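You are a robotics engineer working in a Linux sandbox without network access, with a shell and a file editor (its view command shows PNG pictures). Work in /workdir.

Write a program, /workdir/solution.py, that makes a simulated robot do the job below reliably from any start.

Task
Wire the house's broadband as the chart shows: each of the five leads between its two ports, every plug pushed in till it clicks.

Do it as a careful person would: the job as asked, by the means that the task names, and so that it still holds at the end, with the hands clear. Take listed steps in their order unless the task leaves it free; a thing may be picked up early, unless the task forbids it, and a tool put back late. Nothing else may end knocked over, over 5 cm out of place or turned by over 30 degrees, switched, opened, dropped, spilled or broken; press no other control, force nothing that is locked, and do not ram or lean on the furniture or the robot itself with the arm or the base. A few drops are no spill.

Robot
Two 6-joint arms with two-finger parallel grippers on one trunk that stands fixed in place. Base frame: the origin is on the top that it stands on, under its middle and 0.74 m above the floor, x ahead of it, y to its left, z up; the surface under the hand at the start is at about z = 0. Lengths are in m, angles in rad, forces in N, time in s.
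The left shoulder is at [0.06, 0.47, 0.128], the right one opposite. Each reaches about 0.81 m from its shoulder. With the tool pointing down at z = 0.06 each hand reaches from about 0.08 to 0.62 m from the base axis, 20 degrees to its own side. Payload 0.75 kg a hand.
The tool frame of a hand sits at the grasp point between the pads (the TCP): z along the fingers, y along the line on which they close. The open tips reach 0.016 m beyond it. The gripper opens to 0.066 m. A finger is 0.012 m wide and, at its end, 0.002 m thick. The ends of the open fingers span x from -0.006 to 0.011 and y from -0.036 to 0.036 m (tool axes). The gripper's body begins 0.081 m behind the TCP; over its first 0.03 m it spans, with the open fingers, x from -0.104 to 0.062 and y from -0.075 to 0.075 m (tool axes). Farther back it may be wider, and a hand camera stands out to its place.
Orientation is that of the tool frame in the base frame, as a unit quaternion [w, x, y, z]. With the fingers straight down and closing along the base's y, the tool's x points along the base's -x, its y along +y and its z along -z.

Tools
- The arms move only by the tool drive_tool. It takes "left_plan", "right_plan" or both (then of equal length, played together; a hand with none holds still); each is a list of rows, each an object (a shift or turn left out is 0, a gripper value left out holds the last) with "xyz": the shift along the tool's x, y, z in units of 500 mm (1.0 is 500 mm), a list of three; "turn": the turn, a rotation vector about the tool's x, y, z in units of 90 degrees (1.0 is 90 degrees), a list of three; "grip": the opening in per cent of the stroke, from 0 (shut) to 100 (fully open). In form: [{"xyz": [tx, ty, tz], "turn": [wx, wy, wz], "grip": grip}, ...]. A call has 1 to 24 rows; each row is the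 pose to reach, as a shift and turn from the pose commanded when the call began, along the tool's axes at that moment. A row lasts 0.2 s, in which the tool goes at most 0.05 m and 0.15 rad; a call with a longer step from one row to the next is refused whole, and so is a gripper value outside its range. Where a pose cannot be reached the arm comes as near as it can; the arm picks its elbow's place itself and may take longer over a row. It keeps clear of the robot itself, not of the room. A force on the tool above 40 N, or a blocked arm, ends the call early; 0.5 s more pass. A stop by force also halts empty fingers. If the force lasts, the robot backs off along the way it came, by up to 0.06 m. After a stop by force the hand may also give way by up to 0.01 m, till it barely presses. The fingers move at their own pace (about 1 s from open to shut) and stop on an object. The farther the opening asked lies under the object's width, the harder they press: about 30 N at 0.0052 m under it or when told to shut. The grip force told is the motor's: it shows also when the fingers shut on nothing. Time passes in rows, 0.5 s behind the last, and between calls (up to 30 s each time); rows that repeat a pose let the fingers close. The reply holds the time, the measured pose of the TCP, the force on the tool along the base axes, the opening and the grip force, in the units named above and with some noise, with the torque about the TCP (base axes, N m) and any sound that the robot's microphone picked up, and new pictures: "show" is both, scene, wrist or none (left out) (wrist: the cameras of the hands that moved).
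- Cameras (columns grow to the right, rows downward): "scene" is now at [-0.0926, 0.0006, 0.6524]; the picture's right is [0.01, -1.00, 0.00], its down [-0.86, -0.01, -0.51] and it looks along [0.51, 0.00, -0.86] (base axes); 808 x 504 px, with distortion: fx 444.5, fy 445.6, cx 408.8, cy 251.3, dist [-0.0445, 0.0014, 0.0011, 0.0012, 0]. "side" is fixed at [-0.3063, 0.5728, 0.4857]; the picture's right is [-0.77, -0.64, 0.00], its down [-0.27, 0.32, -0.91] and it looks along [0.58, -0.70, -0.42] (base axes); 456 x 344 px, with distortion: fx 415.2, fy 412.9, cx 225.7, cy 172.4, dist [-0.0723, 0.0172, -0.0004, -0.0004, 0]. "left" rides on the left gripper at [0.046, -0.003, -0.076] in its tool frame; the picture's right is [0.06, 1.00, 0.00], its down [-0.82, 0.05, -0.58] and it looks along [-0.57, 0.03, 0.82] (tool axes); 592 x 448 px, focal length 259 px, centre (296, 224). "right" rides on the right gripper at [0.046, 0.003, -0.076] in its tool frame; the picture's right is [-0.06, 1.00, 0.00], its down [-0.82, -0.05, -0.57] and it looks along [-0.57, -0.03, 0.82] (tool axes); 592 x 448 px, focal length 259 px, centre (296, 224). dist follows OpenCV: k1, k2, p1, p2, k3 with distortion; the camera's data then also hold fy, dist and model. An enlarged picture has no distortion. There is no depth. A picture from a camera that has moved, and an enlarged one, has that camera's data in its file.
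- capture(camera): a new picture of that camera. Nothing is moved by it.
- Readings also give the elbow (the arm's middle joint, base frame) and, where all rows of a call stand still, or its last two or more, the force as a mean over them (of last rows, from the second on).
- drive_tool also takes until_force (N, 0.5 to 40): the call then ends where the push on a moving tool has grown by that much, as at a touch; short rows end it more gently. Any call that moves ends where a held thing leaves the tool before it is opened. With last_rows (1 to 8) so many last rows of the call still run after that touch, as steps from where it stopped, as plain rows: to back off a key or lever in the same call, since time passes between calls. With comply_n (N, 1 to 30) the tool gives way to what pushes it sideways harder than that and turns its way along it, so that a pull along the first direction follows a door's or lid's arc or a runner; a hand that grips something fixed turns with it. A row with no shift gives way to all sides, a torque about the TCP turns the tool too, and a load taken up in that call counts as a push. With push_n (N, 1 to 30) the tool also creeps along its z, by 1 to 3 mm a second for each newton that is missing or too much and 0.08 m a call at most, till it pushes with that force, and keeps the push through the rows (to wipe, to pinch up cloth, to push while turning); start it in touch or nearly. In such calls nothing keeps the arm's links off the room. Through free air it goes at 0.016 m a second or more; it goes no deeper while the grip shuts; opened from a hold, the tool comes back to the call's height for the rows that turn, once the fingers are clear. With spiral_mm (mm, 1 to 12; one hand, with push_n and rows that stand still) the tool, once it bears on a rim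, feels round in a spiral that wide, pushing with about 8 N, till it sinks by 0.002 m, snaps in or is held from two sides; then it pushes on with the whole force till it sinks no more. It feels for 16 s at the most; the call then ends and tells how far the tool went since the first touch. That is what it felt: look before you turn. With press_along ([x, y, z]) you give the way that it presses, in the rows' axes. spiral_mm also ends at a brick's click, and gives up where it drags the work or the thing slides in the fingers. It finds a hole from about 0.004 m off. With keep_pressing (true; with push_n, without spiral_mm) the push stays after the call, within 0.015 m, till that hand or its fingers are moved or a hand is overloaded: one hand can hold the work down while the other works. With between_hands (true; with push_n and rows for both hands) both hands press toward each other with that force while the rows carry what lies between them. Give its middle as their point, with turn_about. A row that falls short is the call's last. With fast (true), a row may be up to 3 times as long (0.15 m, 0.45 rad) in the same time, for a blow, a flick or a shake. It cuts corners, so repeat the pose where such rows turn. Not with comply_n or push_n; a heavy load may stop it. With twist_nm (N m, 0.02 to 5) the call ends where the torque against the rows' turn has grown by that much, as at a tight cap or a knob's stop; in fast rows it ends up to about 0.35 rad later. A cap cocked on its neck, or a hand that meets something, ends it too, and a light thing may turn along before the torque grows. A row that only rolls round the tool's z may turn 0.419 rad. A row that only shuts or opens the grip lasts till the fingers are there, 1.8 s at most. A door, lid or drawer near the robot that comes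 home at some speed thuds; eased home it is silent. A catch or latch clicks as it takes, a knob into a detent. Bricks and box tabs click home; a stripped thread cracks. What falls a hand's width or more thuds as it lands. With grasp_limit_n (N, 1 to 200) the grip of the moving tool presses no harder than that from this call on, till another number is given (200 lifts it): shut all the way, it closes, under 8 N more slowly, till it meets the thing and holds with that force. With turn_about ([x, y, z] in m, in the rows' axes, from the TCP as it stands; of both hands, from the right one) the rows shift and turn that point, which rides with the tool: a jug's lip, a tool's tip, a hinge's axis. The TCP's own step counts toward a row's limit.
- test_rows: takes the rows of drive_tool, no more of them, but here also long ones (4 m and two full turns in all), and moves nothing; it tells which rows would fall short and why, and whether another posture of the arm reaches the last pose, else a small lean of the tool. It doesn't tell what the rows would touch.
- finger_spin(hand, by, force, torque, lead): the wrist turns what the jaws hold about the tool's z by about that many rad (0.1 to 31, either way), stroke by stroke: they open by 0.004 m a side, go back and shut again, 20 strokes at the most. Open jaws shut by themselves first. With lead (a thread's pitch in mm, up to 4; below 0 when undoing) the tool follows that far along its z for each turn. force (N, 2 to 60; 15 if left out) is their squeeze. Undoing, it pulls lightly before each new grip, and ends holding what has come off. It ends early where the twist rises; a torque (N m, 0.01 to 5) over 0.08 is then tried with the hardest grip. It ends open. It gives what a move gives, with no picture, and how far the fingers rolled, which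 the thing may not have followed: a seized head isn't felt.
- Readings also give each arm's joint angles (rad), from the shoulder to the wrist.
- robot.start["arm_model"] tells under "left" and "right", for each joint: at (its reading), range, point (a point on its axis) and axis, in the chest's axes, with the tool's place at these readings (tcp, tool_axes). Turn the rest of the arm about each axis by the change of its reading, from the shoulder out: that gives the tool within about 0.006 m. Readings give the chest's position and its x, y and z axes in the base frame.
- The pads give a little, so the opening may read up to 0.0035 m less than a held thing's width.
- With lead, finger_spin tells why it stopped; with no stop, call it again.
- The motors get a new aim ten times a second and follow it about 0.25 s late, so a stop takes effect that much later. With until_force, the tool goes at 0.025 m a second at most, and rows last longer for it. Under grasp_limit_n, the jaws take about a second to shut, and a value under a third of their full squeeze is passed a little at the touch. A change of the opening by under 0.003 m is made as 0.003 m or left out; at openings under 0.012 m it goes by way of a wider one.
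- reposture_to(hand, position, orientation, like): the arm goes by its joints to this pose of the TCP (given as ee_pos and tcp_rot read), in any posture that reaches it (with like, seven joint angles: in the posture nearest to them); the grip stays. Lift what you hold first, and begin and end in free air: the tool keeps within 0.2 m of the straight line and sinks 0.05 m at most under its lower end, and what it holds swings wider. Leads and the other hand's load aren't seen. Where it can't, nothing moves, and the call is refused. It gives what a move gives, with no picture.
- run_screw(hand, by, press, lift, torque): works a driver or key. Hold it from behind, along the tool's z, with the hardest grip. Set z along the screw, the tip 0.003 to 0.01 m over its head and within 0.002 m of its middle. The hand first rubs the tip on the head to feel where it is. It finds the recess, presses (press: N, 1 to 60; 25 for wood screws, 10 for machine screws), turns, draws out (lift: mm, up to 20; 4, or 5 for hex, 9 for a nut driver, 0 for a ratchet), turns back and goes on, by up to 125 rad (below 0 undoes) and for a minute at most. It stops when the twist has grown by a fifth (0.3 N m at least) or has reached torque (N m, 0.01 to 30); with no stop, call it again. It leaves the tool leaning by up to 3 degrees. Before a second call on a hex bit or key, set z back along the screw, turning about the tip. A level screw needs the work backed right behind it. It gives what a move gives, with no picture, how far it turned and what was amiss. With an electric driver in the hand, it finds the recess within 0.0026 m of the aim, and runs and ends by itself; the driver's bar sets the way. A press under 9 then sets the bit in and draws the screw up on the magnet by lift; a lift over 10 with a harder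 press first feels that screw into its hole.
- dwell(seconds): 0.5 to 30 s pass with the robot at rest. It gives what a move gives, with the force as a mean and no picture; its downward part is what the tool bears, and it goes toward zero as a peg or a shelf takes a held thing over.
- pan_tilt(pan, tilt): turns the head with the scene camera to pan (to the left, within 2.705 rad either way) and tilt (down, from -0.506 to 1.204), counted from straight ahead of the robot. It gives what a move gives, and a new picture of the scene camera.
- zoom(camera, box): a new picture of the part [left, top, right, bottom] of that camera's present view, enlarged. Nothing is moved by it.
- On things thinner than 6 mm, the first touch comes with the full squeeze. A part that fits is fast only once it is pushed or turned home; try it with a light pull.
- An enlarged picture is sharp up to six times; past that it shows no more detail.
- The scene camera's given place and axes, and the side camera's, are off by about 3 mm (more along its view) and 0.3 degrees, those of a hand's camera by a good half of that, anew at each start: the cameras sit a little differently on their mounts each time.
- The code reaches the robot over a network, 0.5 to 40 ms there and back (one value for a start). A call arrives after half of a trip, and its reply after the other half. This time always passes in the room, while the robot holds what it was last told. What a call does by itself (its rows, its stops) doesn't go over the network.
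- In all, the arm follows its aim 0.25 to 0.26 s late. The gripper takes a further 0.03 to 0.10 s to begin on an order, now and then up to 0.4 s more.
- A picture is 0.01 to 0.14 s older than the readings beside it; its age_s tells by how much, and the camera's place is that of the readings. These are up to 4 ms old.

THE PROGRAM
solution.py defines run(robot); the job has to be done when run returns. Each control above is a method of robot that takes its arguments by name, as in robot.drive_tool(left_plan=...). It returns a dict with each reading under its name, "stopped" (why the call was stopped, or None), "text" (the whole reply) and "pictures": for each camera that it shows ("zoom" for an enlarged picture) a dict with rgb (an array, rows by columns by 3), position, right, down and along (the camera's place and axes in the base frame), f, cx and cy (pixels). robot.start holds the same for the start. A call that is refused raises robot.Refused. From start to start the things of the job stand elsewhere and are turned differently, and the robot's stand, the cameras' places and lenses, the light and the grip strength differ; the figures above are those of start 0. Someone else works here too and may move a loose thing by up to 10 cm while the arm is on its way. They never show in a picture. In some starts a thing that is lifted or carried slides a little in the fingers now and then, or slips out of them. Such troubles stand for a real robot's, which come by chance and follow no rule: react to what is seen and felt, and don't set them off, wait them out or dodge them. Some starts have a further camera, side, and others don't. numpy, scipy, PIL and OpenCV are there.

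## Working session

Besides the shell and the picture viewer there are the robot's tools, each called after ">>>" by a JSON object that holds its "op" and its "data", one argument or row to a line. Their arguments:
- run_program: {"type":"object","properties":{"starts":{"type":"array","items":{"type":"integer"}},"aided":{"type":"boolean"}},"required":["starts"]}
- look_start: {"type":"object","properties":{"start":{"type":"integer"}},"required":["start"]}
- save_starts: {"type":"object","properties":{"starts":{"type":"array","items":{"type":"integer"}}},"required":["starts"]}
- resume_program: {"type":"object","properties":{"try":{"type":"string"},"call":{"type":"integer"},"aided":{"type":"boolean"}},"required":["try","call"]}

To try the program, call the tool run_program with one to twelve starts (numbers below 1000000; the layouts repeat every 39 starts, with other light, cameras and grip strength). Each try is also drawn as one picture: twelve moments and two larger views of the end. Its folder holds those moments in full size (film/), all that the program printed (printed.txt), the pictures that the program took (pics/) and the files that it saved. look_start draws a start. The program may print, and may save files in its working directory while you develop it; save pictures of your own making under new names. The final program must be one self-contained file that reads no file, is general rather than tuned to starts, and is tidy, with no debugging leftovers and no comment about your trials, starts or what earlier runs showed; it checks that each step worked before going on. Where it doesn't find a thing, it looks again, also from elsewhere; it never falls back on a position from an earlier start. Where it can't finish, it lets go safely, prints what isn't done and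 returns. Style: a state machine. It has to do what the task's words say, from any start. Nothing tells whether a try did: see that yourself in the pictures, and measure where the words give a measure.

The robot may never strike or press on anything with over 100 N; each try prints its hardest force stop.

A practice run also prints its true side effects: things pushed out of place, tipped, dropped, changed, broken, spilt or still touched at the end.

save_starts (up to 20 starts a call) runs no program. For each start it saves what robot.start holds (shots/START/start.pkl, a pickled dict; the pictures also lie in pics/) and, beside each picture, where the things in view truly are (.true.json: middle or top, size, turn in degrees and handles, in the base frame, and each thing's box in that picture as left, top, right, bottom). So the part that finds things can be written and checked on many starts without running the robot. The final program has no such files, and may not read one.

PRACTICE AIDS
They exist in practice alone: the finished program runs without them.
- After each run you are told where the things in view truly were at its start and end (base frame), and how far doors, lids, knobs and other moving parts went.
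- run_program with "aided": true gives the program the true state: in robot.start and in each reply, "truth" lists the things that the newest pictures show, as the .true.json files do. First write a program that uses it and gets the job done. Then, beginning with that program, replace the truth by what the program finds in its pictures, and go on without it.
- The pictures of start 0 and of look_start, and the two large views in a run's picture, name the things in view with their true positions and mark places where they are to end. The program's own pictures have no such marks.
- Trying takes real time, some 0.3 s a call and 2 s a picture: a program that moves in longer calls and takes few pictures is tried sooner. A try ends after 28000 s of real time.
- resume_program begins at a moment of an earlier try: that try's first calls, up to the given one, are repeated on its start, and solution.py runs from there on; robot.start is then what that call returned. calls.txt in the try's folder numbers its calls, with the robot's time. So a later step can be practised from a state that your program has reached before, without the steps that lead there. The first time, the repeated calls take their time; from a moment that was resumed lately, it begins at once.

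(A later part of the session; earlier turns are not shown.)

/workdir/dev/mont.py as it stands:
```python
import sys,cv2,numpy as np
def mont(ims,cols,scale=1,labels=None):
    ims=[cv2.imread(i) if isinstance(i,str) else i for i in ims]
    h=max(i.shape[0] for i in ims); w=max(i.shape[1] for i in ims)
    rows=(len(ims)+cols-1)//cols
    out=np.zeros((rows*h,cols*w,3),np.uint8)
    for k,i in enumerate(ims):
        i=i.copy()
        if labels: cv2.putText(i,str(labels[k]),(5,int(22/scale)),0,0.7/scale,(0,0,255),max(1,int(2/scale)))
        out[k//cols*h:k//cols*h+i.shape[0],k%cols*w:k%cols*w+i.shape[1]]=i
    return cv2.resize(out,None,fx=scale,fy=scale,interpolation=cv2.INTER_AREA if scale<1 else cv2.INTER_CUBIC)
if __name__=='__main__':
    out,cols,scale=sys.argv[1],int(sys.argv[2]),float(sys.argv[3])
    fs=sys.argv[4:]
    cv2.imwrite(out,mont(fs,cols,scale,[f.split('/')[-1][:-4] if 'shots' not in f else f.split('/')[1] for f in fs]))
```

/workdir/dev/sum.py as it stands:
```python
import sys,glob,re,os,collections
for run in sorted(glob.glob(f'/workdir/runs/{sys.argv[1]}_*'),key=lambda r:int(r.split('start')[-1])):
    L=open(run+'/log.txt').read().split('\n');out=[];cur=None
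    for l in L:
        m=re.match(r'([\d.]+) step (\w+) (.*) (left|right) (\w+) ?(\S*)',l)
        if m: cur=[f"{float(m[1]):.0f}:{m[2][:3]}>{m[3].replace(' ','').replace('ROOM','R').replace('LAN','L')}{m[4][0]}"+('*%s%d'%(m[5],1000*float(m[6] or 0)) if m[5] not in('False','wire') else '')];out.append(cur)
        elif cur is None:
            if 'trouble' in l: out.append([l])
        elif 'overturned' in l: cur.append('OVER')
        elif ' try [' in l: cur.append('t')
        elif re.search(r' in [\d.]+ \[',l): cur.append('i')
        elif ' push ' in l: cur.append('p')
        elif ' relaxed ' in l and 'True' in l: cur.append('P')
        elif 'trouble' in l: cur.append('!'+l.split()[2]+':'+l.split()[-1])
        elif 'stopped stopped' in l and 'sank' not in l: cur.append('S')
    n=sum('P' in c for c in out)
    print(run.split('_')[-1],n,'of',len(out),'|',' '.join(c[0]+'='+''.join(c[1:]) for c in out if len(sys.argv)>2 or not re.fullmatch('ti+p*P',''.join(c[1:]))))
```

```bash
cd /workdir && cat src/g_job.py
```

```text
# -------------------------------------------------------------------- the job

HEAD_POSES = [(0, 1.05), (0.3, 1.05), (-0.3, 1.05), (0, 0.85), (0, 1.2)]
ENTERED = 4.5 * MM
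WIGGLE = 0.12 * MM  # for each newton of push
MOST_ROUNDS = 40


def righted(T, share):
    """A plug's pose without its roll and with this share of its pitch, turned about the place where it is grasped."""
    pitch = -np.arcsin(T[2, 0])
    return flat_pose(*move(T, GRASPED), yaw_of(T)) @ pose(turn=(0, share * pitch * (abs(pitch) > 6 * DEG), 0)) @ pose(-GRASPED)


class Job:
    """The state machine. Each state does its part, checks it and gives the next state."""

    def __init__(self, robot):
        self.robot, self.head = robot, Head(robot)
        self.arms = [Arm(robot, "left"), Arm(robot, "right")]
        self.board = self.plan = self.step = self.arm = self.held = self.beyond = None
        self.rounds = self.attempts = self.troubles = 0

    def run(self):
        state = self.clear_view
        while state:
            trace("state", state.__name__)
            try:
                state = state()
            except (Trouble, self.robot.Refused) as trouble:
                print(f"{state.__name__}: {trouble}")
                trace("trouble", state.__name__, str(trouble).split(";")[0])
                state = self.after_trouble(state)
        if self.plan is None:
            print("Not done: no lead is wired.")
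            return
        for colour, ports in self.plan.chart.items():
            for port in set(ports) - self.plan.wired:
                print(f"Not done: the {colour} lead is not in {port}.")

    def after_trouble(self, state):
        """The state that follows one that failed."""
        self.troubles += 1
        if self.step is None or self.troubles > 7:
            return None
        return {self.recover: self.let_go, self.lay_down: self.put_back, self.put_back: self.let_go,
                self.let_go: self.withdraw, self.withdraw: self.withdraw}.get(state, self.recover)

    # Getting to know the place

    def clear_view(self):
        for arm in self.arms:
            arm.park()
        return self.find_board

    def find_board(self):
        for pan, tilt in HEAD_POSES:
            self.head.turn(pan, tilt)
            self.board = find_board(self.head.zoom(grid([0.33, 0.53], [-0.42, 0.38], [PORT_HEIGHT])))
            if self.board is not None:
                trace("board", self.board[:3, 3], yaw_of(self.board))
                return self.read_chart
        raise Trouble("the ports were not found")

    def read_chart(self):
        corners = move(self.board, grid([CHART_BEHIND], [-0.36, 0.24], [-0.03, 0.32]))
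        for pan, tilt in HEAD_POSES:
            self.head.turn(pan, tilt - 0.15)
            chart = read_chart(self.head.zoom(corners), self.board)
            if chart:
                self.plan = Planner(self.arms, self.board, chart)
                return self.calibrate
        raise Trouble("the chart could not be read")

    def calibrate(self):
        """Each hand looks at its fingers and at the ports, to learn how it lies beside its readings."""
        for arm in self.arms:
            middle = PORTS["LAN 2"] + 0.01 if arm.sign > 0 else (PORTS["ROOM 2"] + PORTS["ROOM 3"]) / 2
            fingers = arm.find_fingers()
            for back, aside in ((0.12, 0), (0.15, 0.02), (0.10, 0.01)):
                place = self.board @ pose((-back, middle + arm.sign * aside, 0.045), tool_turn(25 * DEG))
                arm.go(place)
                fingers = fingers or arm.find_fingers()
                view, hidden = arm.look(move(self.board, [0, middle, 0]), 1.8)
                fit = sight_ports(view, hidden, arm.camera, self.board, PORTS, np.r_[[8 * MM] * 3, 2 * DEG, 2 * DEG, 3 * DEG])
                if fingers and fit.share() > 0.8 and fit.agree.sum() > 200:
                    break
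            else:
                arm.park()
                raise Trouble(f"the {arm.side} hand did not see the ports")
            arm.correct(view, self.board @ inv(fit.T))
            trace("calibrated", arm.side, np.r_[arm.offset, rotvec(arm.twist)], view=view, fits=[fit])
            arm.park()
        return self.survey

    def survey(self):
        """Looks at the table and the ports, and chooses the next errand."""
        plan, self.step = self.plan, None
        self.rounds, self.troubles = self.rounds + 1, 0
        for pan, tilt in HEAD_POSES:
            self.head.turn(pan, tilt)
            table = Survey([self.head.zoom(grid(self.board[0, 3] - [0.42, 0], ys, [0, PORT_HEIGHT]))
                            for ys in ([-0.52, 0.03], [-0.03, 0.52])], self.board)
            for colour, ports in plan.chart.items():
                for port in plan.wired & set(ports):
                    if table.shows_plug(colour, port_pose(self.board, port)) < 0.1:
                        print(f"survey: the {colour} plug has come out of {port}")
                        plan.wired.remove(port)
            if len(plan.wired) == len(PORTS):
                trace("survey", survey=table)
                return None
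            if self.rounds > MOST_ROUNDS:
                raise Trouble("too many tries")
            self.step = plan.next_step(table)
            if self.step:
                self.arm = self.step.arm
                trace("step", self.step.end.colour, self.step.end.port, self.arm.side, self.step.errand + "hook" * bool(self.step.end.hook), self.step.behind)
                return self.hover
        raise Trouble("no loose end of a lead was found within reach")

    # Taking a lead

    def see_spot(self, reach, heights):
        """Looks for what the step takes, within reach of where it is expected, and corrects its pose. It may lie higher
        by these heights, along the line on which the head camera saw it. Tells whether a plug's contacts face the hand."""
        arm, step, colour = self.arm, self.step, self.step.end.colour
        seen_ahead = step.behind * (step.behind <= SLEEVE_END)
        expected = ahead(step.spot, seen_ahead)
        view, hidden = arm.look(move(expected, GRASPED), 3.2)
        arm.white = np.median(view.rgb[hidden < 0.5], 0)
        tones = Tones(view, arm.white, (inv(view.T) @ expected)[2, 3], hidden)
        ray, found = (self.head.view.T - expected)[:3, 3], []
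        for height in heights:
            T = inv(view.T) @ pose(ray * height / ray[2]) @ expected
            if step.behind > SLEEVE_END:
                (score, T), contacts = find_cord(tones, T, colour, reach), True
                trace("cord", score, difference(expected, view.T @ T), view=view)
            else:
                score, fit, contacts = find_lying(tones, T, colour, reach)
                trace("plug", score, contacts, fit.share(), difference(expected, view.T @ fit.T), view=view, fits=[fit])
                score, T = ((score + fit.share()) / 2 + 0.2 * contacts) * (fit.share() > 0.5), fit.T
            found.append((score, contacts, view.T @ T))
            if contacts and score > (0.72 if step.behind > SLEEVE_END else 0.95):
                break
        score, contacts, spot = max(found, key=lambda entry: entry[0])
        if score < (0.45 if step.behind > SLEEVE_END else 0.6):
            raise Trouble(f"the {colour} lead is not where it was seen")
        if spot[2, 3] < -3 * MM:
            ray = (view.T - spot)[:3, 3]
            spot = pose(ray * (CORD_RADIUS - spot[2, 3]) / ray[2]) @ spot
        spots = [righted(ahead(spot, -seen_ahead), share) for share in (1, 0.6, 0.3, 0)]
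        fit_for_hand = [T for T in spots if self.plan.hand_is_clear(T @ step.grasp)
                        and arm.ease(T @ step.grasp, behind_tool(T @ step.grasp, HOVER)) > 0.1]
        if not fit_for_hand and norm((spots[-1] - step.spot)[:3, 3]) > 0.012:
            raise Trouble(f"the hand cannot get at the {colour} lead")
        step.spot = (fit_for_hand + spots[-1:])[0]
        return contacts

    def hover(self):
        """Looks at the lead from above. A plug whose contacts are not on top is laid anew, for its cord to turn it back."""
        step = self.step
        far = behind_tool(step.spot @ step.grasp, HOVER)
        self.arm.go(above(far, 0.04), far, opening=0.044)
        if not self.see_spot(0.02, [0, 0.015, 0.03, 0.045]) and step.errand == "wire":
            step.errand = "lay"
            trace("overturned")
        return self.descend

    def descend(self):
        """The fingers go down shut, so that no cord above gets between them, and open just over what they take."""
        arm, step = self.arm, self.step
        arm.go(behind_tool(step.spot @ step.grasp, HOVER), opening=0.002)
        arm.settle(behind_tool(step.spot @ step.grasp, 0.021), 4 * MM, pace=0.012)
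        arm.grip(0.026)
        self.see_spot(0.008, [0])
        deeper = max(3 * MM - step.spot[2, 3], -5 * MM) if step.behind else 0
        for distance, tolerance in np.array([(15, 1.6), (4, 5), (0, 9)] if step.behind else [(15, 1.6), (0, 2.2)]) * MM:
            target = behind_tool(above(step.spot, deeper) @ step.grasp, distance)
            error = arm.settle(target, tolerance, pace=0.004, opening=0.015 if step.behind else 0.021) @ step.spot[:3, :3]
            trace("down", np.r_[error, 0, 0, 0], arm.force)
            if (np.abs(error) > (9 * MM if step.behind else [4 * MM, 3 * MM, 4.5 * MM])).any():
                raise Trouble("the fingers did not get down beside the lead")
            if step.behind and distance < 0.01 and arm.force[2] > FIRM_TOUCH:
                arm.go(arm.tool)
                break
        return self.grasp

    def grasp(self):
        arm, step = self.arm, self.step
        arm.grip(0)
        trace("width", arm.width)
        least, most = (0.009, 0.0145) if not step.behind else (0.0015, 0.007 if step.behind == SLEEVE_END else 0.0042)
        if not least < arm.width < most:
            raise Trouble("the fingers did not close on the lead alone")
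        error = difference(step.spot, arm.tool @ inv(step.grasp))
        self.held = inv(step.grasp) @ pose((-error[0], 0, -error[2]))
        return self.draw_out if step.errand == "draw" else self.lift

    def draw_out(self):
        """Draws the cord along the table, so that its plug slips out from under the other leads."""
        there = self.plan.draw_for(self.step, self.held)[1]
        self.arm.go(above(self.arm.tool, 0.008), above(there, 0.01), pace=0.01)
        return self.let_go

    def see_held(self, view):
        """Finds anew how the plug sits in the fingers."""
        arm = self.arm
        if arm.width < 0.009:
            raise Trouble("the plug has slipped out of the fingers")
        T = inv(arm.camera) @ self.held
        fit, contacts = find_held(Tones(view, arm.white, T[2, 3]), T, self.step.end.colour)
        trace("held", contacts, fit.share(), difference(inv(self.step.grasp), arm.camera @ fit.T), view=view, fits=[fit])
        if not contacts or fit.share() < 0.7:
            raise Trouble("the plug does not show in the fingers as it should")
        self.held = arm.camera @ fit.T
        ends = move(inv(self.held), FINGER_TIP)[:, 0]
        lean = np.arcsin(self.held[2, 0])
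        if ends.max() > -MM or ends.min() < -0.026 or not 12 * DEG < lean < 54 * DEG:
            raise Trouble("the plug has slid too far in the fingers")

    def lift(self):
        arm, step = self.arm, self.step
        drawn = pose(-0.03 * (step.behind > SLEEVE_END) * step.spot[:3, 0]) @ behind_tool(arm.tool, 0.016)
        clear = behind_tool(drawn, CLEAR_BY - 0.016)
        arm.go(drawn, clear, above(clear, max(CARRY_HEIGHT - (clear @ self.held)[2, 3], 0)), pace=0.015)
        if step.errand == "lay":
            return self.lay_down
        self.see_held(arm.look(move(arm.tool @ self.held, CONTACTS), 3.5)[0])
        return self.carry

    def lower_to(self, tool):
        """Lays the held lead on the table. A plug that hangs from its cord is drawn backward as it comes down."""
        arm, step = self.arm, self.step
        if arm.width < 0.0012:
            raise Trouble("the lead has slipped out of the fingers")
        here = above(arm.tool, tool[2, 3] - arm.tool[2, 3])
        there = pose(0.6 * step.behind * (tool @ self.held)[:3, 0]) @ tool
        there = there if arm.ease(above(there, CARRY_HEIGHT)) else tool
        height = self.plan.carry_height(step, here, there) - LYING_HEIGHT
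        trace("lay", tool[:3, 3], height)
        touching = above(tool, -move(tool, FINGER_TIP)[:, 2].min())
        turn = yaw_of(there @ self.held) - yaw_of(here @ self.held)  # the wrist turns by way of straight ahead
        halfway = pose((here + there)[:3, 3] / 2, rot((0, 0, turn / 2)) @ here[:3, :3])
        arm.go(*(above(T, height) for T in (here, halfway, there)), above(touching, 0.014), pace=0.018)
        for gap in (0.008, 0.004):
            if arm.force[2] < FIRM_TOUCH / 2:
                arm.go(above(touching, gap), pace=0.004)
        return self.let_go

    def lay_down(self):
        return self.lower_to(self.plan.place_for(self.step, self.held)[1])

    def put_back(self):
        return self.lower_to(self.step.spot @ inv(self.held))

    # Plugging it in

    def tip_error(self):
        """Where the held plug's tip lies in the frame of its port."""
        return difference(port_pose(self.board, self.step.end.port), self.arm.tool @ self.held @ TIP)

    def carry(self):
        arm, port = self.arm, port_pose(self.board, self.step.end.port)
        tip = inv(self.held @ TIP)
        via = above(ahead(port, -0.035), CARRY_HEIGHT - PORT_HEIGHT)
        clear = min(-0.035 - move(inv(port), (arm.tool @ self.held @ TIP)[:3, 3])[0], 0)
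        arm.go(pose(port[:3, 0] * clear) @ arm.tool, via @ tip, ahead(port, -0.026) @ tip, pace=0.022)
        self.attempts = 0
        self.sight(4 * MM, 24)
        return self.line_up

    def sight(self, spread, least):
        """Sees the held plug and its port in one picture, and corrects the poses of both."""
        arm, port = self.arm, self.step.end.port
        view, hidden = arm.look(move(arm.tool @ self.held, CONTACTS + [0, 0, 0.004]), 3.5)
        self.see_held(view)
        hidden = np.maximum(hidden, plug_mask(view, inv(arm.camera) @ self.held))
        fit = sight_ports(view, hidden, arm.camera, self.board, [port], np.r_[[spread] * 3, [spread / 0.25] * 3])
        before = arm.tool
        if fit.agree.sum() >= least and fit.share() > 0.6:
            arm.correct(view, self.board @ inv(fit.T))
        trace("sight", fit.agree.sum(), fit.share(), difference(before, arm.tool), self.tip_error(), view=view, fits=[fit])
        if least > 20 and (fit.agree.sum() < least or fit.share() <= 0.6):
            raise Trouble(f"{port} is not in sight")

    def line_up(self):
        """Brings the tip up to the port. What it is off by at each halt is allowed for at the next."""
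        arm, port = self.arm, port_pose(self.board, self.step.end.port)
        self.attempts += 1
        self.beyond = np.zeros(6)
        for gap in (0.009, 0.003):
            arm.go(stepped(ahead(port, -gap), self.beyond) @ inv(self.held @ TIP), pace=gap / 3 + MM)
            error = self.tip_error() * [0, 1, 1, 1, 1, 1]
            trace("at" if gap > 0.005 else "try", self.tip_error())
            self.beyond -= 0.6 * error.clip(-1.5 * MM, 1.5 * MM)
            if gap > 0.005:
                self.sight(1.2 * MM, 16)
        return self.enter if np.abs(error[:3]).max() < 2 * MM and np.abs(error[3:]).max() < 2 * DEG else self.back_off

    def press(self, advance, force, wiggle=0.0):
        """Aims the tip this much deeper into the port and presses; a wiggle frees it from the port's walls."""
        port, tip = port_pose(self.board, self.step.end.port), self.held @ TIP
        middle = stepped(ahead(port, max(self.tip_error()[0] + advance, 1.5 * MM)), self.beyond)
        around = [middle @ pose((0, -self.arm.sign * wiggle * np.sin(angle), 0.6 * wiggle * np.cos(angle)))
                  for angle in np.arange(0, 360, 45) * DEG if wiggle]
        self.arm.press([T @ inv(tip) for T in around + [middle]], tip[:3, 3], force * port[:3, 0])

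    def enter(self):
        """Slides the tip into the port, with a light push once it is there."""
        self.arm.clicked = False
        for force in (0, 2, 4.5, 7):
            self.press(2.5 * MM, force)
            trace("in", force, self.tip_error(), self.arm.force)
            if self.tip_error()[0] > ENTERED:
                return self.push_home
        return self.back_off

    def push_home(self):
        """Pushes harder and harder till the plug clicks."""
        arm = self.arm
        self.press(3 * MM, 8)
        for advance, force in itertools.product((MM, 2.5 * MM), (12, 15, 18, 21, 24, 27)):
            if arm.clicked or self.tip_error()[0] < ENTERED or arm.width < 0.009:
                break
            with suppress(Stopped):
                self.press(advance, force, force * WIGGLE)
            trace("push", force, self.tip_error(), arm.force, arm.aim_lost, arm.clicked)
        arm.relax()
        trace("relaxed", self.tip_error(), arm.force, arm.clicked)
        return self.seated if arm.clicked else self.back_off

    def back_off(self):
        """Draws the plug out for another try. One that bears the pull has latched after all."""
        arm, inward = self.arm, self.board[:3, 0]
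        for force in (1, 2, 3, 4, 5, 7, 9):
            if self.tip_error()[0] > ENTERED:
                self.press(-2 * MM, -force, 1.5 * MM)
                trace("pull", force, self.tip_error(), arm.force)
        if self.tip_error()[0] > ENTERED:
            arm.relax()
            print(f"back_off: the plug is fast in {self.step.end.port}, but no click was heard")
            return self.seated
        arm.go(pose(inward * (-0.022 - self.tip_error()[0])) @ arm.tool, pace=0.004)
        trace("back", self.tip_error())
        if self.attempts == 4:
            raise Trouble(f"the plug did not go into {self.step.end.port}")
        self.sight(1.5 * MM, 16)
        return self.line_up

    def seated(self):
        self.plan.wired.add(self.step.end.port)
        return self.let_go

    # Getting clear

    def let_go(self):
        self.arm.grip(0.021)
        self.held = None
        return self.withdraw

    def withdraw(self):
        """The hand rises toward the board, so that a cord which has caught on a finger goes slack and drops off."""
        arm = self.arm
        up = above(arm.tool, max(0.09 - arm.tool[2, 3], 0))
        room = max(-0.06 - move(inv(self.board), up[:3, 3])[0], 0)
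        tops = [above(pose(part * room * self.board[:3, 0]) @ up, max(height - up[2, 3], 0))
                for height in (0.19, 0.14) for part in (0.6, 0.3, 0)]
        arm.go(up, next((top for top in tops if arm.ease(top)), up), pace=0.015)
        arm.park()
        return self.survey

    def recover(self):
        """After a step that failed: empty fingers go back the way they came; a held lead is to be laid down."""
        arm = self.arm
        arm.relax()
        if self.held is None or arm.width < 0.0012:
            arm.grip(0.021)
            arm.go(behind_tool(arm.tool, np.clip(0.07 - arm.tool[2, 3], 0, CLEAR_BY)), pace=0.01)
            return self.let_go
        back = min(-0.06 - move(inv(self.board), (arm.tool @ self.held)[:3, 3])[0], 0)
        arm.go(pose(self.board[:3, 0] * back) @ arm.tool, pace=0.01)
        return self.lay_down


def run(robot):
    Job(robot).run()
```

```bash
cd /workdir && cat src/e_arm.py src/d_survey.py
```

```text
# ------------------------------------------------------------------- the arms

JOINTS = [0, 1, 3, 4, 5, 6]                                   # the six that move, of the seven that are read
SAG = np.array([0, 24, 17.7, 70, 46, 0]) * 1e-3               # how far a joint gives to its load (rad)
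FRICTION = np.array([2.5, 1.9, 8, 3, 3.2, 2.6]) * 1e-3        # how far it trails its aim (rad),
LOADED_FRICTION = np.array([0, 15.6, 0, 0, 0, 0]) * 1e-3      # and how much farther under its load
STIFFNESS = np.array([60, 300, 350, 75, 140, 10])             # N m per rad
MOST_GIVE = 0.069                                             # how far the tool's aim may lie beyond it
FIRM_TOUCH = 12                                               # a force that the joints' friction does not explain
HAND_MIDDLE = np.array([-0.008, 0, -0.11])                    # where the hand's weight acts, tool frame
OPEN = 0.066
FINGER_TIP = np.array([[8.5, 0, 16], [-1.5, 0, 16]]) * MM     # the corners of a finger's end, tool frame
# Points on the gripper's body, and on it and the half-open fingers, tool frame.
BODY = grid(range(-104, 63, 15), range(-75, 76, 15), [-81]) * MM
HAND = np.r_[BODY, np.array([(x, side * y, z) for z in range(16, -82, -6) for side in (-1, 1)
                             for x in np.linspace(-4.3 + 0.17 * z, 10.1 - 0.1 * z, 3)
                             for y in np.linspace(13, 13 + np.interp(z, [-81, -30, 16], [45, 38, 2]), 7)]) * MM]


class Trouble(Exception):
    """A step did not work."""


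class Stopped(Trouble):
    """The robot ended a move early."""


def tool_turn(lean):
    """The tool's axes with the fingers down and leaning forward by this angle."""
    return rot((0, -lean, 0)) @ np.diag([-1.0, 1.0, -1.0])


def above(T, height):
    return pose((0, 0, height)) @ T


def behind_tool(T, distance):
    return T @ pose((0, 0, -distance))


def line(start, end, pace):
    """The poses after start on the straight way to end, at most pace apart."""
    step = difference(start, end)
    rows = int(max(1, np.ceil(norm(step[:3]) / pace), np.ceil(norm(step[3:]) / min(0.14, 4.5 * pace))))
    return [stepped(start, step * k / rows) for k in range(1, rows + 1)]


def finger_edges(width):
    """The outline of the fingers' ends, as the hand's camera sees it."""
    edges, y = Edges(), width / 2 / MM + 0.15
    for s in (-1, 1):
        scale = np.array([1, s, 1]) * MM
        edges.line(scale * [7.5, y, 16], scale * [-0.5, y, 16], (0, -s, 0), 10, 1)
        edges.line(scale * [-1.8, y, 14], scale * [-5.25, y, -6], (-1, 0, 0), 12, 1)
        edges.line(scale * [8.7, y + 3.6, 14], scale * [10.1, y + 14.8, 0], (1, 0, 0), 12, 1)
    return edges.table()


class Chain:
    """The kinematics of an arm."""

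    def __init__(self, model, chest):
        self.at = np.array(model["at"])[JOINTS]
        self.limits = np.array(model["range"])[JOINTS]
        self.points = move(chest, np.array(model["point"])[JOINTS])
        self.axes = unit(np.array(model["axis"])[JOINTS]) @ chest[:3, :3].T
        self.tool = chest @ pose(model["tcp"], rotvec(np.array(model["tool_axes"]).T))
        self.wrist = move(inv(self.tool), self.points[4])
        self.span = norm(np.diff(self.points[[1, 2, 4]], axis=0)).sum()

    def forward(self, q):
        """The tool's pose, the joints' axes and a point on each."""
        T, axes, points = np.eye(4), [], []
        for turn, axis, point in zip(rot(self.axes * (q - self.at)[:, None]), self.axes, self.points):
            axes.append(T[:3, :3] @ axis)
            points.append(move(T, point))
            T = T @ pose(point - turn @ point, turn)
        return T @ self.tool, np.array(axes), np.array(points)

    def inverse(self, T, q):
        """The joint angles for a pose, found from q on, or None."""
        for _ in range(40):
            now, axes, points = self.forward(q)
            error = np.r_[T[:3, 3] - now[:3, 3], rotvec(T[:3, :3] @ now[:3, :3].T)]
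            if norm(error) < 1e-5:
                return q
            J = np.c_[np.cross(axes, now[:3, 3] - points), axes].T
            step = np.linalg.solve(J.T @ J + 1e-4 * np.eye(6), J.T @ error)
            q = (q + step * min(1, 0.4 / norm(step))).clip(*self.limits.T)
        return None

    def lead(self, q, way, push=None):
        """How far the motors must aim beyond q for the joints to get there, each turning its way (-1 to 1).
        push is a point in the tool's frame and the force that it is to press with."""
        tool, axes, points = self.forward(q)
        elbow, wrist, hand = (np.cross(axes, place - points)[:, 2] for place in (points[2], points[4], move(tool, HAND_MIDDLE)))
        load = 0.5 * elbow * (np.arange(6) < 2) + 0.5 * wrist + hand
        torque = 0 if push is None else np.cross(axes, move(tool, push[0]) - points) @ push[1]
        return SAG * load + way * (FRICTION + LOADED_FRICTION * np.abs(load)) + torque / STIFFNESS

    def ease(self, T):
        """From 0 to 1: how far a pose lies from a stretched arm, a straight wrist, the joints' ends and the mast."""
        wrist = move(T, self.wrist)
        stretch = (self.span - norm(wrist - self.points[1]) - 0.006) / 0.03
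        mast = (norm(wrist[:2] - FEET[0]) - 0.15) / 0.04
        if min(stretch, mast) <= 0:
            return 0.0
        q = self.inverse(T, self.at)
        if q is None:
            return 0.0
        ends = (np.abs(q[:, None] - self.limits).min() - 0.08) / 0.2
        return float(np.clip(min(stretch, mast, ends, (q[4] - 0.08) / 0.3), 0, 1))


class Arm:
    """One arm. Poses passed in and out are true ones: the readings, corrected by what the hand's camera has seen."""

    def __init__(self, robot, side):
        self.robot, self.side = robot, side
        self.sign = 1 if side == "left" else -1
        start = robot.start
        self.chain = Chain(start["arm_model"][side], pose(start["chest position"], np.array(start["chest axes"]).T))
        self.offset, self.twist, self.clicked = np.zeros(3), np.eye(3), False
        self.note(start)
        self.aim, self.aim_lost = self.read, True
        self.wide = View(start["pictures"][side])
        self.mount = self.camera = inv(self.read) @ self.wide.T
        self.white = None

    def note(self, reply):
        side = self.side
        w, x, y, z = reply[side + "_tcp_rot"]
        self.reply = reply
        self.clicked |= any(line.startswith("heard") and "snap" in line for line in reply["text"].splitlines())
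        self.read = pose(reply[side + "_ee_pos"], Rotation.from_quat([x, y, z, w]).as_matrix())
        self.force = np.array(reply[side + "_wrist_force"], float)
        self.width = reply[side + "_gripper_width"]
        self.q = np.array(reply[side + "_joint angles"])[JOINTS]

    def true(self, T):
        return pose(T[:3, 3] + self.offset, T[:3, :3] @ self.twist)

    def as_read(self, T):
        return pose(T[:3, 3] - self.offset, T[:3, :3] @ self.twist.T)

    @property
    def tool(self):
        return self.true(self.read)

    def correct(self, view, truly):
        """Takes note that the camera truly was at this pose when it took the picture."""
        read, tool = self.as_read(view.T @ inv(self.camera)), truly @ inv(self.camera)
        self.offset, self.twist = tool[:3, 3] - read[:3, 3], rot(rotvec(read[:3, :3].T @ tool[:3, :3]))

    def ease(self, *poses):
        least = 1.0
        for T in poses:
            least = least and min(least, self.chain.ease(self.as_read(T)))
        return least

    def drive(self, aims, opening=None):
        """Sends the motors through these aims (as read)."""
        aims = [aim for a, b in zip([self.aim] + aims, aims) for aim in line(a, b, 0.048)]
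        for first in range(0, len(aims), 24):
            rows = []
            for aim in aims[first:first + 24]:
                step = difference(self.aim, aim)
                rows.append({"xyz": (step[:3] / 0.5).tolist(), "turn": (step[3:] / (np.pi / 2)).tolist()})
                if opening is not None:
                    rows[-1]["grip"] = float(np.clip(100 * opening / OPEN, 0, 100))
            self.note(self.robot.drive_tool(**{self.side + "_plan": rows}))
            self.aim = aim
            if self.reply["stopped"]:
                self.aim_lost = True
                trace("stopped", self.reply["stopped"])
                raise Stopped(f"the {self.side} arm {self.reply['stopped']}")

    def go(self, *targets, pace=0.03, opening=None, push=None):
        """Moves in straight lines through the targets, with the motors' aims making up for sag and friction."""
        if self.aim_lost:
            self.relax()
        aims, start, q = [], self.read, self.q
        for target in map(self.as_read, targets):
            places = [start] + line(start, target, pace)
            postures = []
            for place in places:
                q = self.chain.inverse(place, q)
                if q is None:
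                    raise Trouble(f"the {self.side} arm does not reach that far")
                postures.append(q)
            ways = (np.diff(postures, axis=0) * len(places) / 0.002).clip(-1, 1)
            aims += [self.chain.forward(q + self.chain.lead(q, way, push))[0] for q, way in zip(postures, [0.8 * ways[0], *ways])]
            start = target
        self.drive(aims + aims[-1:], opening)

    def settle(self, target, tolerance, **options):
        """Goes to a pose; where something light holds the tool off it, aims a little beyond. Gives what it is still off by."""
        beyond = np.zeros(3)
        for _ in range(3):
            self.go(pose(beyond) @ target, **options)
            error = (self.tool - target)[:3, 3]
            if norm(error) < tolerance or self.force @ unit(error) > FIRM_TOUCH:
                break
            beyond = (beyond - 0.8 * error).clip(np.array([-6, -6, -3]) * MM, 6 * MM)
        return error

    def relax(self):
        """Takes all push off the tool where it stands. After this the motors' aim is known again."""
        q = self.chain.inverse(self.read, self.q)
        q = self.q if q is None else q
        like = np.zeros(7)
        like[JOINTS] = q + self.chain.lead(q, 0)
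        aim = self.chain.forward(like[JOINTS])[0]
        self.note(self.robot.reposture_to(hand=self.side, position=aim[:3, 3].tolist(), like=like.tolist(),
                                          orientation=np.roll(Rotation.from_matrix(aim[:3, :3]).as_quat(), 1).tolist()))
        self.aim, self.aim_lost = aim, False

    def grip(self, opening):
        self.drive([self.aim], opening)

    def press(self, targets, point, force):
        """Moves slowly through the targets while a point, given in the tool's frame, presses with this force,
        or with as much of it as the soft joints allow."""
        rest, loaded = (self.chain.forward(self.q + self.chain.lead(self.q, 0, push))[0] for push in (None, (point, force)))
        self.go(*targets, pace=3 * MM, push=(point, force * MOST_GIVE / max(norm((loaded - rest)[:3, 3]), MOST_GIVE)))

    def park(self):
        """Goes up and aside, out of the head camera's view of the table."""
        self.go(pose((0.24, self.sign * 0.45, 0.22), tool_turn(0)), opening=OPEN)
        self.aim_lost = True  # the other arm's calls may set this one's aim anew

    def look(self, at, zoom):
        """A picture of the hand's camera, enlarged about a point, with the mask of what the fingers hide."""
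        size = np.array([self.wide.width, self.wide.height])
        half = size / (2 * zoom)
        middle = self.wide.pixels(move(inv(self.tool @ self.camera), at)).clip(half, size - half)
        box = np.r_[middle - half, middle + half].round().astype(int).tolist()
        view = View(self.robot.zoom(camera=self.side, box=box)["pictures"]["zoom"])
        view.T = self.true(view.T @ inv(self.mount)) @ self.camera
        hidden = np.zeros((view.height, view.width), np.uint8)
        inner = self.width / 2 / MM + 0.2
        finger = np.array([[9, inner, 16.3], [-1.8, inner, 16.3], [-16.5, inner, -70], [-16.5, inner + 200, -70],
                           [15, inner + 47, -40]]) * MM
        for s in (-1, 1):
            corners = view.pixels(move(inv(self.camera), finger * [1, s, 1]))
            cv2.fillPoly(hidden, [corners.round().astype(np.int32)], 1)
        return view, hidden.astype(np.float32)

    def find_fingers(self):
        """Finds how the camera sits on the hand, from where it sees the open fingers; tells whether it could."""
        view, _ = self.look(move(self.tool, FINGER_TIP[1]), 1.8)
        table, given = finger_edges(self.width), inv(self.mount)
        fit = fit_edges(view, given, lambda _: table, (given, np.full(6, 0.003)), np.array([7, 5, 3, 2, 1.5, 1]) * MM)
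        trace("fingers", self.side, fit.share(), difference(given, fit.T), view=view, fits=[fit])
        if fit.share() > 0.75:
            self.camera = inv(fit.T)
        return fit.share() > 0.75


# ------------------------------------------------- what the head camera shows

BOARD_FRONT = 0.02                # how far the wooden base stands out before the ports
LEAD_LENGTH, CORD_STEP = 0.45, 0.005
FEET = np.array([[-0.06, 0], [0.06, 0.47], [0.06, -0.47]])  # where the head's mast and the two arms stand
FOOT_RADIUS = 0.125
TABLE = (-0.06, 0.62, -0.56, 0.56)  # the part of the top that is searched: x from, x to, y from, y to


def from_robot(points):
    """How far places on the table lie from the robot's feet, or from the strips behind them."""
    return norm(np.maximum(points[..., None, :2] - FEET, [0, -np.inf])).min(-1) - FOOT_RADIUS


class Head:
    def __init__(self, robot):
        self.robot, self.view, self.angles = robot, None, None

    def turn(self, pan, tilt):
        if (pan, tilt) != self.angles:
            self.view, self.angles = View(self.robot.pan_tilt(pan=pan, tilt=tilt)["pictures"]["scene"]), (pan, tilt)

    def zoom(self, points):
        """An enlarged picture that holds these points."""
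        pixels = self.view.pixels(move(inv(self.view.T), points))
        size = np.array([self.view.width, self.view.height])
        half = size / 2 * np.clip((np.ptp(pixels, axis=0) / size).max(), 1 / 6, 1)
        middle = ((pixels.min(0) + pixels.max(0)) / 2).clip(half, size - half)
        box = np.r_[middle - half, middle + half].round().astype(int).tolist()
        return View(self.robot.zoom(camera="scene", box=box)["pictures"]["zoom"])


@dataclass
class Plug:
    colour: str
    T: np.ndarray
    score: float


class Survey:
    """The table as some pictures show it: where each lead's colour lies, and the loose plugs."""

    def __init__(self, views, board):
        self.xs, self.ys = np.arange(*TABLE[:2], MM), np.arange(*TABLE[2:], MM)
        self.places = grid(self.xs, self.ys, [LYING_HEIGHT]).reshape(len(self.xs), len(self.ys), 3)
        on_board = move(inv(board), self.places)
        beside = (on_board[..., 1] < BOARD_ENDS[0]) | (on_board[..., 1] > BOARD_ENDS[1])
        self.before = -on_board[..., 0]
        self.low = ((self.before - 0.03) / 0.08).clip(0.2, 1)  # how near to the table a wired cord hangs
        searched = ((self.before > -0.025) | beside) & (from_robot(self.places) > 0)
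        self.open = searched & ((self.before > BOARD_FRONT) | beside)
        margins = []
        for view in views:
            pixels = view.pixels(move(inv(view.T), self.places))
            margins.append(np.minimum(pixels, [view.width - 1, view.height - 1] - pixels).min(2))
        self.source = np.where(searched & (np.max(margins, 0) > 1), np.argmax(margins, 0), -1)
        self.white = np.median(np.concatenate([
            sample(view.rgb, view.pixels(move(inv(view.T), self.places[self.open & (self.source == k)][::17])))
            for k, view in enumerate(views)]), 0)
        self.tones = [Tones(view, self.white, 0.75) for view in views]
        image = np.zeros(self.places.shape, np.float32)
        for k, tones in enumerate(self.tones):
            image[self.source == k] = tones.at(inv(tones.view.T), self.places[self.source == k])[0]
        self.maps = {colour: likeness(image, colour) for colour in HUES}
        self.maps["grey"] *= 1 - ndimage.maximum_filter(self.maps["blue"], 7)  # a blue cord's rim looks grey
        self.plugs = {colour: self.find_plugs(colour) for colour in HUES if colour != "grey"}
        for plug in itertools.chain(*self.plugs.values()):  # so does every plug's nose
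            nose = norm(self.places - move(plug.T, NOSE.mean(0))) < 12 * MM
            self.maps[plug.colour][nose] = np.maximum(self.maps[plug.colour], self.maps["grey"])[nose]
            self.maps["grey"][nose] = 0
        self.plugs["grey"] = self.find_plugs("grey")

    def find_plugs(self, colour):
        """The plugs of a colour, the clearest first."""
        thick = blur(self.maps[colour], 3.5)
        thick *= blur(thick, 12) < 0.7
        peaks = np.argwhere((thick > 0.55) & (thick == ndimage.maximum_filter(thick, 21)) & (self.source >= 0))
        taken, found = [], []
        for i, j in sorted(peaks.tolist(), key=lambda at: (not self.open[at[0], at[1]], -thick[at[0], at[1]])):
            place, tones = self.places[i, j], self.tones[self.source[i, j]]
            if len(taken) == 18 or any(norm(place - other) < 10 * MM for other in taken):
                continue
            taken.append(place)
            to_camera = inv(tones.view.T)
            poses = [to_camera @ pose(place, (0, 0, yaw)) @ pose(-BOOT.mean(0)) for yaw in np.arange(0, 360, 12) * DEG]
            near = grid(np.arange(-12, 13, 2), np.arange(-12, 13, 2), [0])
            near = near[thick[(i + near[:, 0]).clip(0, len(self.xs) - 1), (j + near[:, 1]).clip(0, len(self.ys) - 1)] > 0.45]
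            score, T = best_pose(tones, poses, near * MM @ to_camera[:3, :3].T, colour)
            if score > 0.4:
                poses = [T @ pose(turn=(0, 0, yaw)) for yaw in np.arange(-9, 10, 3) * DEG]
                near = grid(np.arange(-3, 3.1, 0.75), np.arange(-3, 3.1, 0.75), [0])
                score, T = best_pose(tones, poses, near * MM @ to_camera[:3, :3].T, colour)
                found.append(Plug(colour, tones.view.T @ T, score))
        plugs = []
        for plug in sorted(found, key=lambda plug: -plug.score):
            middle = move(plug.T, BOOT.mean(0))
            if plug.score > 0.55 and all(norm(move(other.T, BOOT.mean(0)) - middle) > 12 * MM for other in plugs):
                plugs.append(plug)
        return plugs

    def at(self, image, points):
        """A map's values at places on the table."""
        return sample(np.asarray(image, np.float32), (points[..., 1::-1] - [self.ys[0], self.xs[0]]) / MM)

    def follow(self, colour, start, way):
        """The course of a cord from a place and heading on, across the gaps where it is hidden."""
        cord, turns = blur(self.maps[colour], 1.2), np.linspace(-0.36, 0.36, 7)
        courses, headings, scores = start[None, None, :2], np.array([way]), np.zeros(1)
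        best = (0.0, courses[0])
        for _ in range(int(LEAD_LENGTH / CORD_STEP)):
            headings = (headings[:, None] + turns).ravel()
            ends = np.repeat(courses[:, -1], len(turns), 0) + CORD_STEP * np.c_[np.cos(headings), np.sin(headings)]
            scores = (scores[:, None] - 2 * turns ** 2).ravel() + self.at(cord, ends) - 0.25
            order = np.argsort(-scores)
            cells = np.c_[ends / (2 * MM), headings / 0.15][order].round()
            kept = order[np.sort(np.unique(cells, axis=0, return_index=True)[1])[:200]]
            courses = np.concatenate([courses[kept // len(turns)], ends[kept, None]], 1)
            headings, scores = headings[kept], scores[kept]
            best = max(best, (scores[0], courses[0]), key=lambda entry: entry[0])
        return best[1]

    def whole_course(self, colour):
        """The course of a cord from end to end, for when neither of its plugs shows."""
        cord = blur(self.maps[colour], 1.2) * self.open
        start = self.places[np.unravel_index(cord.argmax(), cord.shape)]
        part = max((self.follow(colour, start, way) for way in np.arange(0, 360, 45) * DEG), key=len)
        return self.follow(colour, part[-1], heading(part[-min(4, len(part))] - part[-1]))

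    def hidden_by(self, upper, lower, course):
        """The points on the lower lead's course at which the upper one shows in its stead."""
        points = np.linspace(course, np.r_[course[1:], course[-1:]], 5, endpoint=False, axis=1)
        shown = (self.at(self.maps[upper], points) - self.at(self.maps[lower], points)).clip(0).sum(1)
        return np.flatnonzero(shown > 0.7)

    def hanging(self, colour):
        """The map of a lead that hangs from its ports, as it would show from straight above."""
        eye = self.tones[0].view.T[:3, 3]
        height = np.interp(self.before, [0.04, 0.1, 0.19], [PORT_HEIGHT, 0.038, LYING_HEIGHT])
        return self.at(self.maps[colour], eye + (self.places - eye) * ((eye[2] - LYING_HEIGHT) / (eye[2] - height))[..., None])

    def shows_plug(self, colour, T):
        """How much of a boot of this colour shows at a pose: up to 1, and 1 where it is out of sight."""
        points = move(T, grid(np.arange(-22, -5, 2), [-4, 0, 4], [6]) * MM)
        seen = [tones.at(inv(tones.view.T), points) for tones in self.tones]
        return max((likeness(tones, colour).mean() for tones, usable in seen if usable.all()), default=1)
```

```bash
cd /workdir && python3 dev/sum.py 056 | cut -c1-900; cat dev/sv2.py
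```

```text
start21 10 of 15 | 27:gre>R2l*layhook0= 274:gre>R2r*draw45= 303:gre>R2r*lay30= 441:blu>L3r*draw55= 530:blu>R1r*lay95=
start24 10 of 15 | 25:yel>L4r*layhook0= 152:yel>L4r=ttiiippP 308:gre>R2l*draw75= 337:gre>R2l*lay30= 516:red>R4l*draw85= 544:red>R4l*lay30=
start40 10 of 17 | 181:red>L2l=!descend:lead 205:red>L2l*draw85= 234:red>L2l*draw65=!hover:seen 255:red>L2r*draw195=S!draw_out:stop) 299:red>L2l*lay55=!hover:seen 318:red>L2r*draw195= 349:red>L2r*lay0=
start42 10 of 15 | 134:blu>L3l*lay30= 174:yel>L4r=!carry:sight 317:blu>R1r*draw85= 348:blu>R1r*lay30= 487:gre>R2l*lay0=
start46 10 of 14 | 28:yel>L4r*layhook0= 218:red>L2l=tiiiitiiippP 283:yel>L4r*draw45= 313:yel>L4r*lay30= 354:yel>L4r=ttiiiipppP 466:gre>R2l*lay0= 602:gre>WANl=tiiiitiiiippppP
start47 10 of 18 | 28:gre>WANl*layhook0= 225:blu>L3r=OVER 323:yel>L4r*draw65= 402:yel>R3r*lay95= 498:gre>R2l*lay0= 586:gre>L1l=!descend:lead 616:gre>L1r*lay55= 654:gre>L1r*lay30=
start57 10 of 14 | 27:gre>WANl*layhook0= 209:red>L2l=!descend:lead 238:red>L2l*lay30= 421:gre>R2l*lay0=
start61 8 of 40 | 118:yel>L4r*layhook75= 153:yel>R3r=OVER!descend:seen 183:yel>R3r=OVER!descend:seen 211:yel>R3r*lay30=!descend:seen 336:yel>L4r*draw45= 363:yel>L4r=OVER 406:yel>L4r=OVER 445:yel>R3r*lay45= 677:yel>R3r=OVER 719:yel>R3r=OVER 762:yel>L4l*draw195=!hover:lead 783:yel>L4r*draw125= 818:yel>L4r=OVER 858:yel>R3r=OVER 898:yel>R3r=OVER 938:yel>R3r=OVER 977:yel>R3r=OVER 1016:yel>R3r=OVER 1056:yel>L4r*draw105= 1088:yel>L4r=OVER 1128:yel>L4r=OVER 1170:yel>L4r=OVER 1212:yel>R3r=OVER 1251:yel>R3r=OVER 1290:yel>L4r=OVER 1331:yel>R3r=OVER!descend:lead 1369:yel>L4r=OVER 1413:yel>R3r=OVER 1451:yel>L4r=OVER 1492:yel>R3r=OVER 1530:yel>R3r=OVER!descend:lead 1568:yel>L4r=OVER!survey:tries
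import sys,cv2,re
sys.path.insert(0,'/workdir/dev')
from mont import mont
ims=[];labs=[]
for arg in sys.argv[2:]:
    st,sel=arg.split(':');run=f'{sys.argv[1]}_start{st}';L=open(f'/workdir/runs/{run}/log.txt').read().split('\n');S=[]
    for i,l in enumerate(L):
        if re.match(r'\s+[\d.]+ survey',l):
            n=l.split()[-1];m=re.match(r'[\d.]+ step (\w+) (.*) (left|right) (\w+) ?(\S*)',L[i+1])
            S.append((f'/workdir/runs/{run}/{n}_survey.jpg',f"{st}:{len(S)} {float(l.split()[0]):.0f}s "+(f"{m[1]}>{m[2]} {m[3][0]} {m[4]} {m[5]}" if m else '')))
    for k in eval('['+sel+']'):
        if -len(S)<=k<len(S): ims.append(cv2.imread(S[k][0])[20:,110:-40]);labs.append(S[k][1])
cols=2 if len(ims)<=4 else 3
cv2.imwrite('/workdir/dev/v/m.png',mont(ims,cols,min(.8,1560/cols/ims[0].shape[1]),labs))
```

```bash
cd /workdir && python3 dev/sv2.py 056 61:0,2,3,4,6,8,9,10,-1
```

```text
(no output)
```

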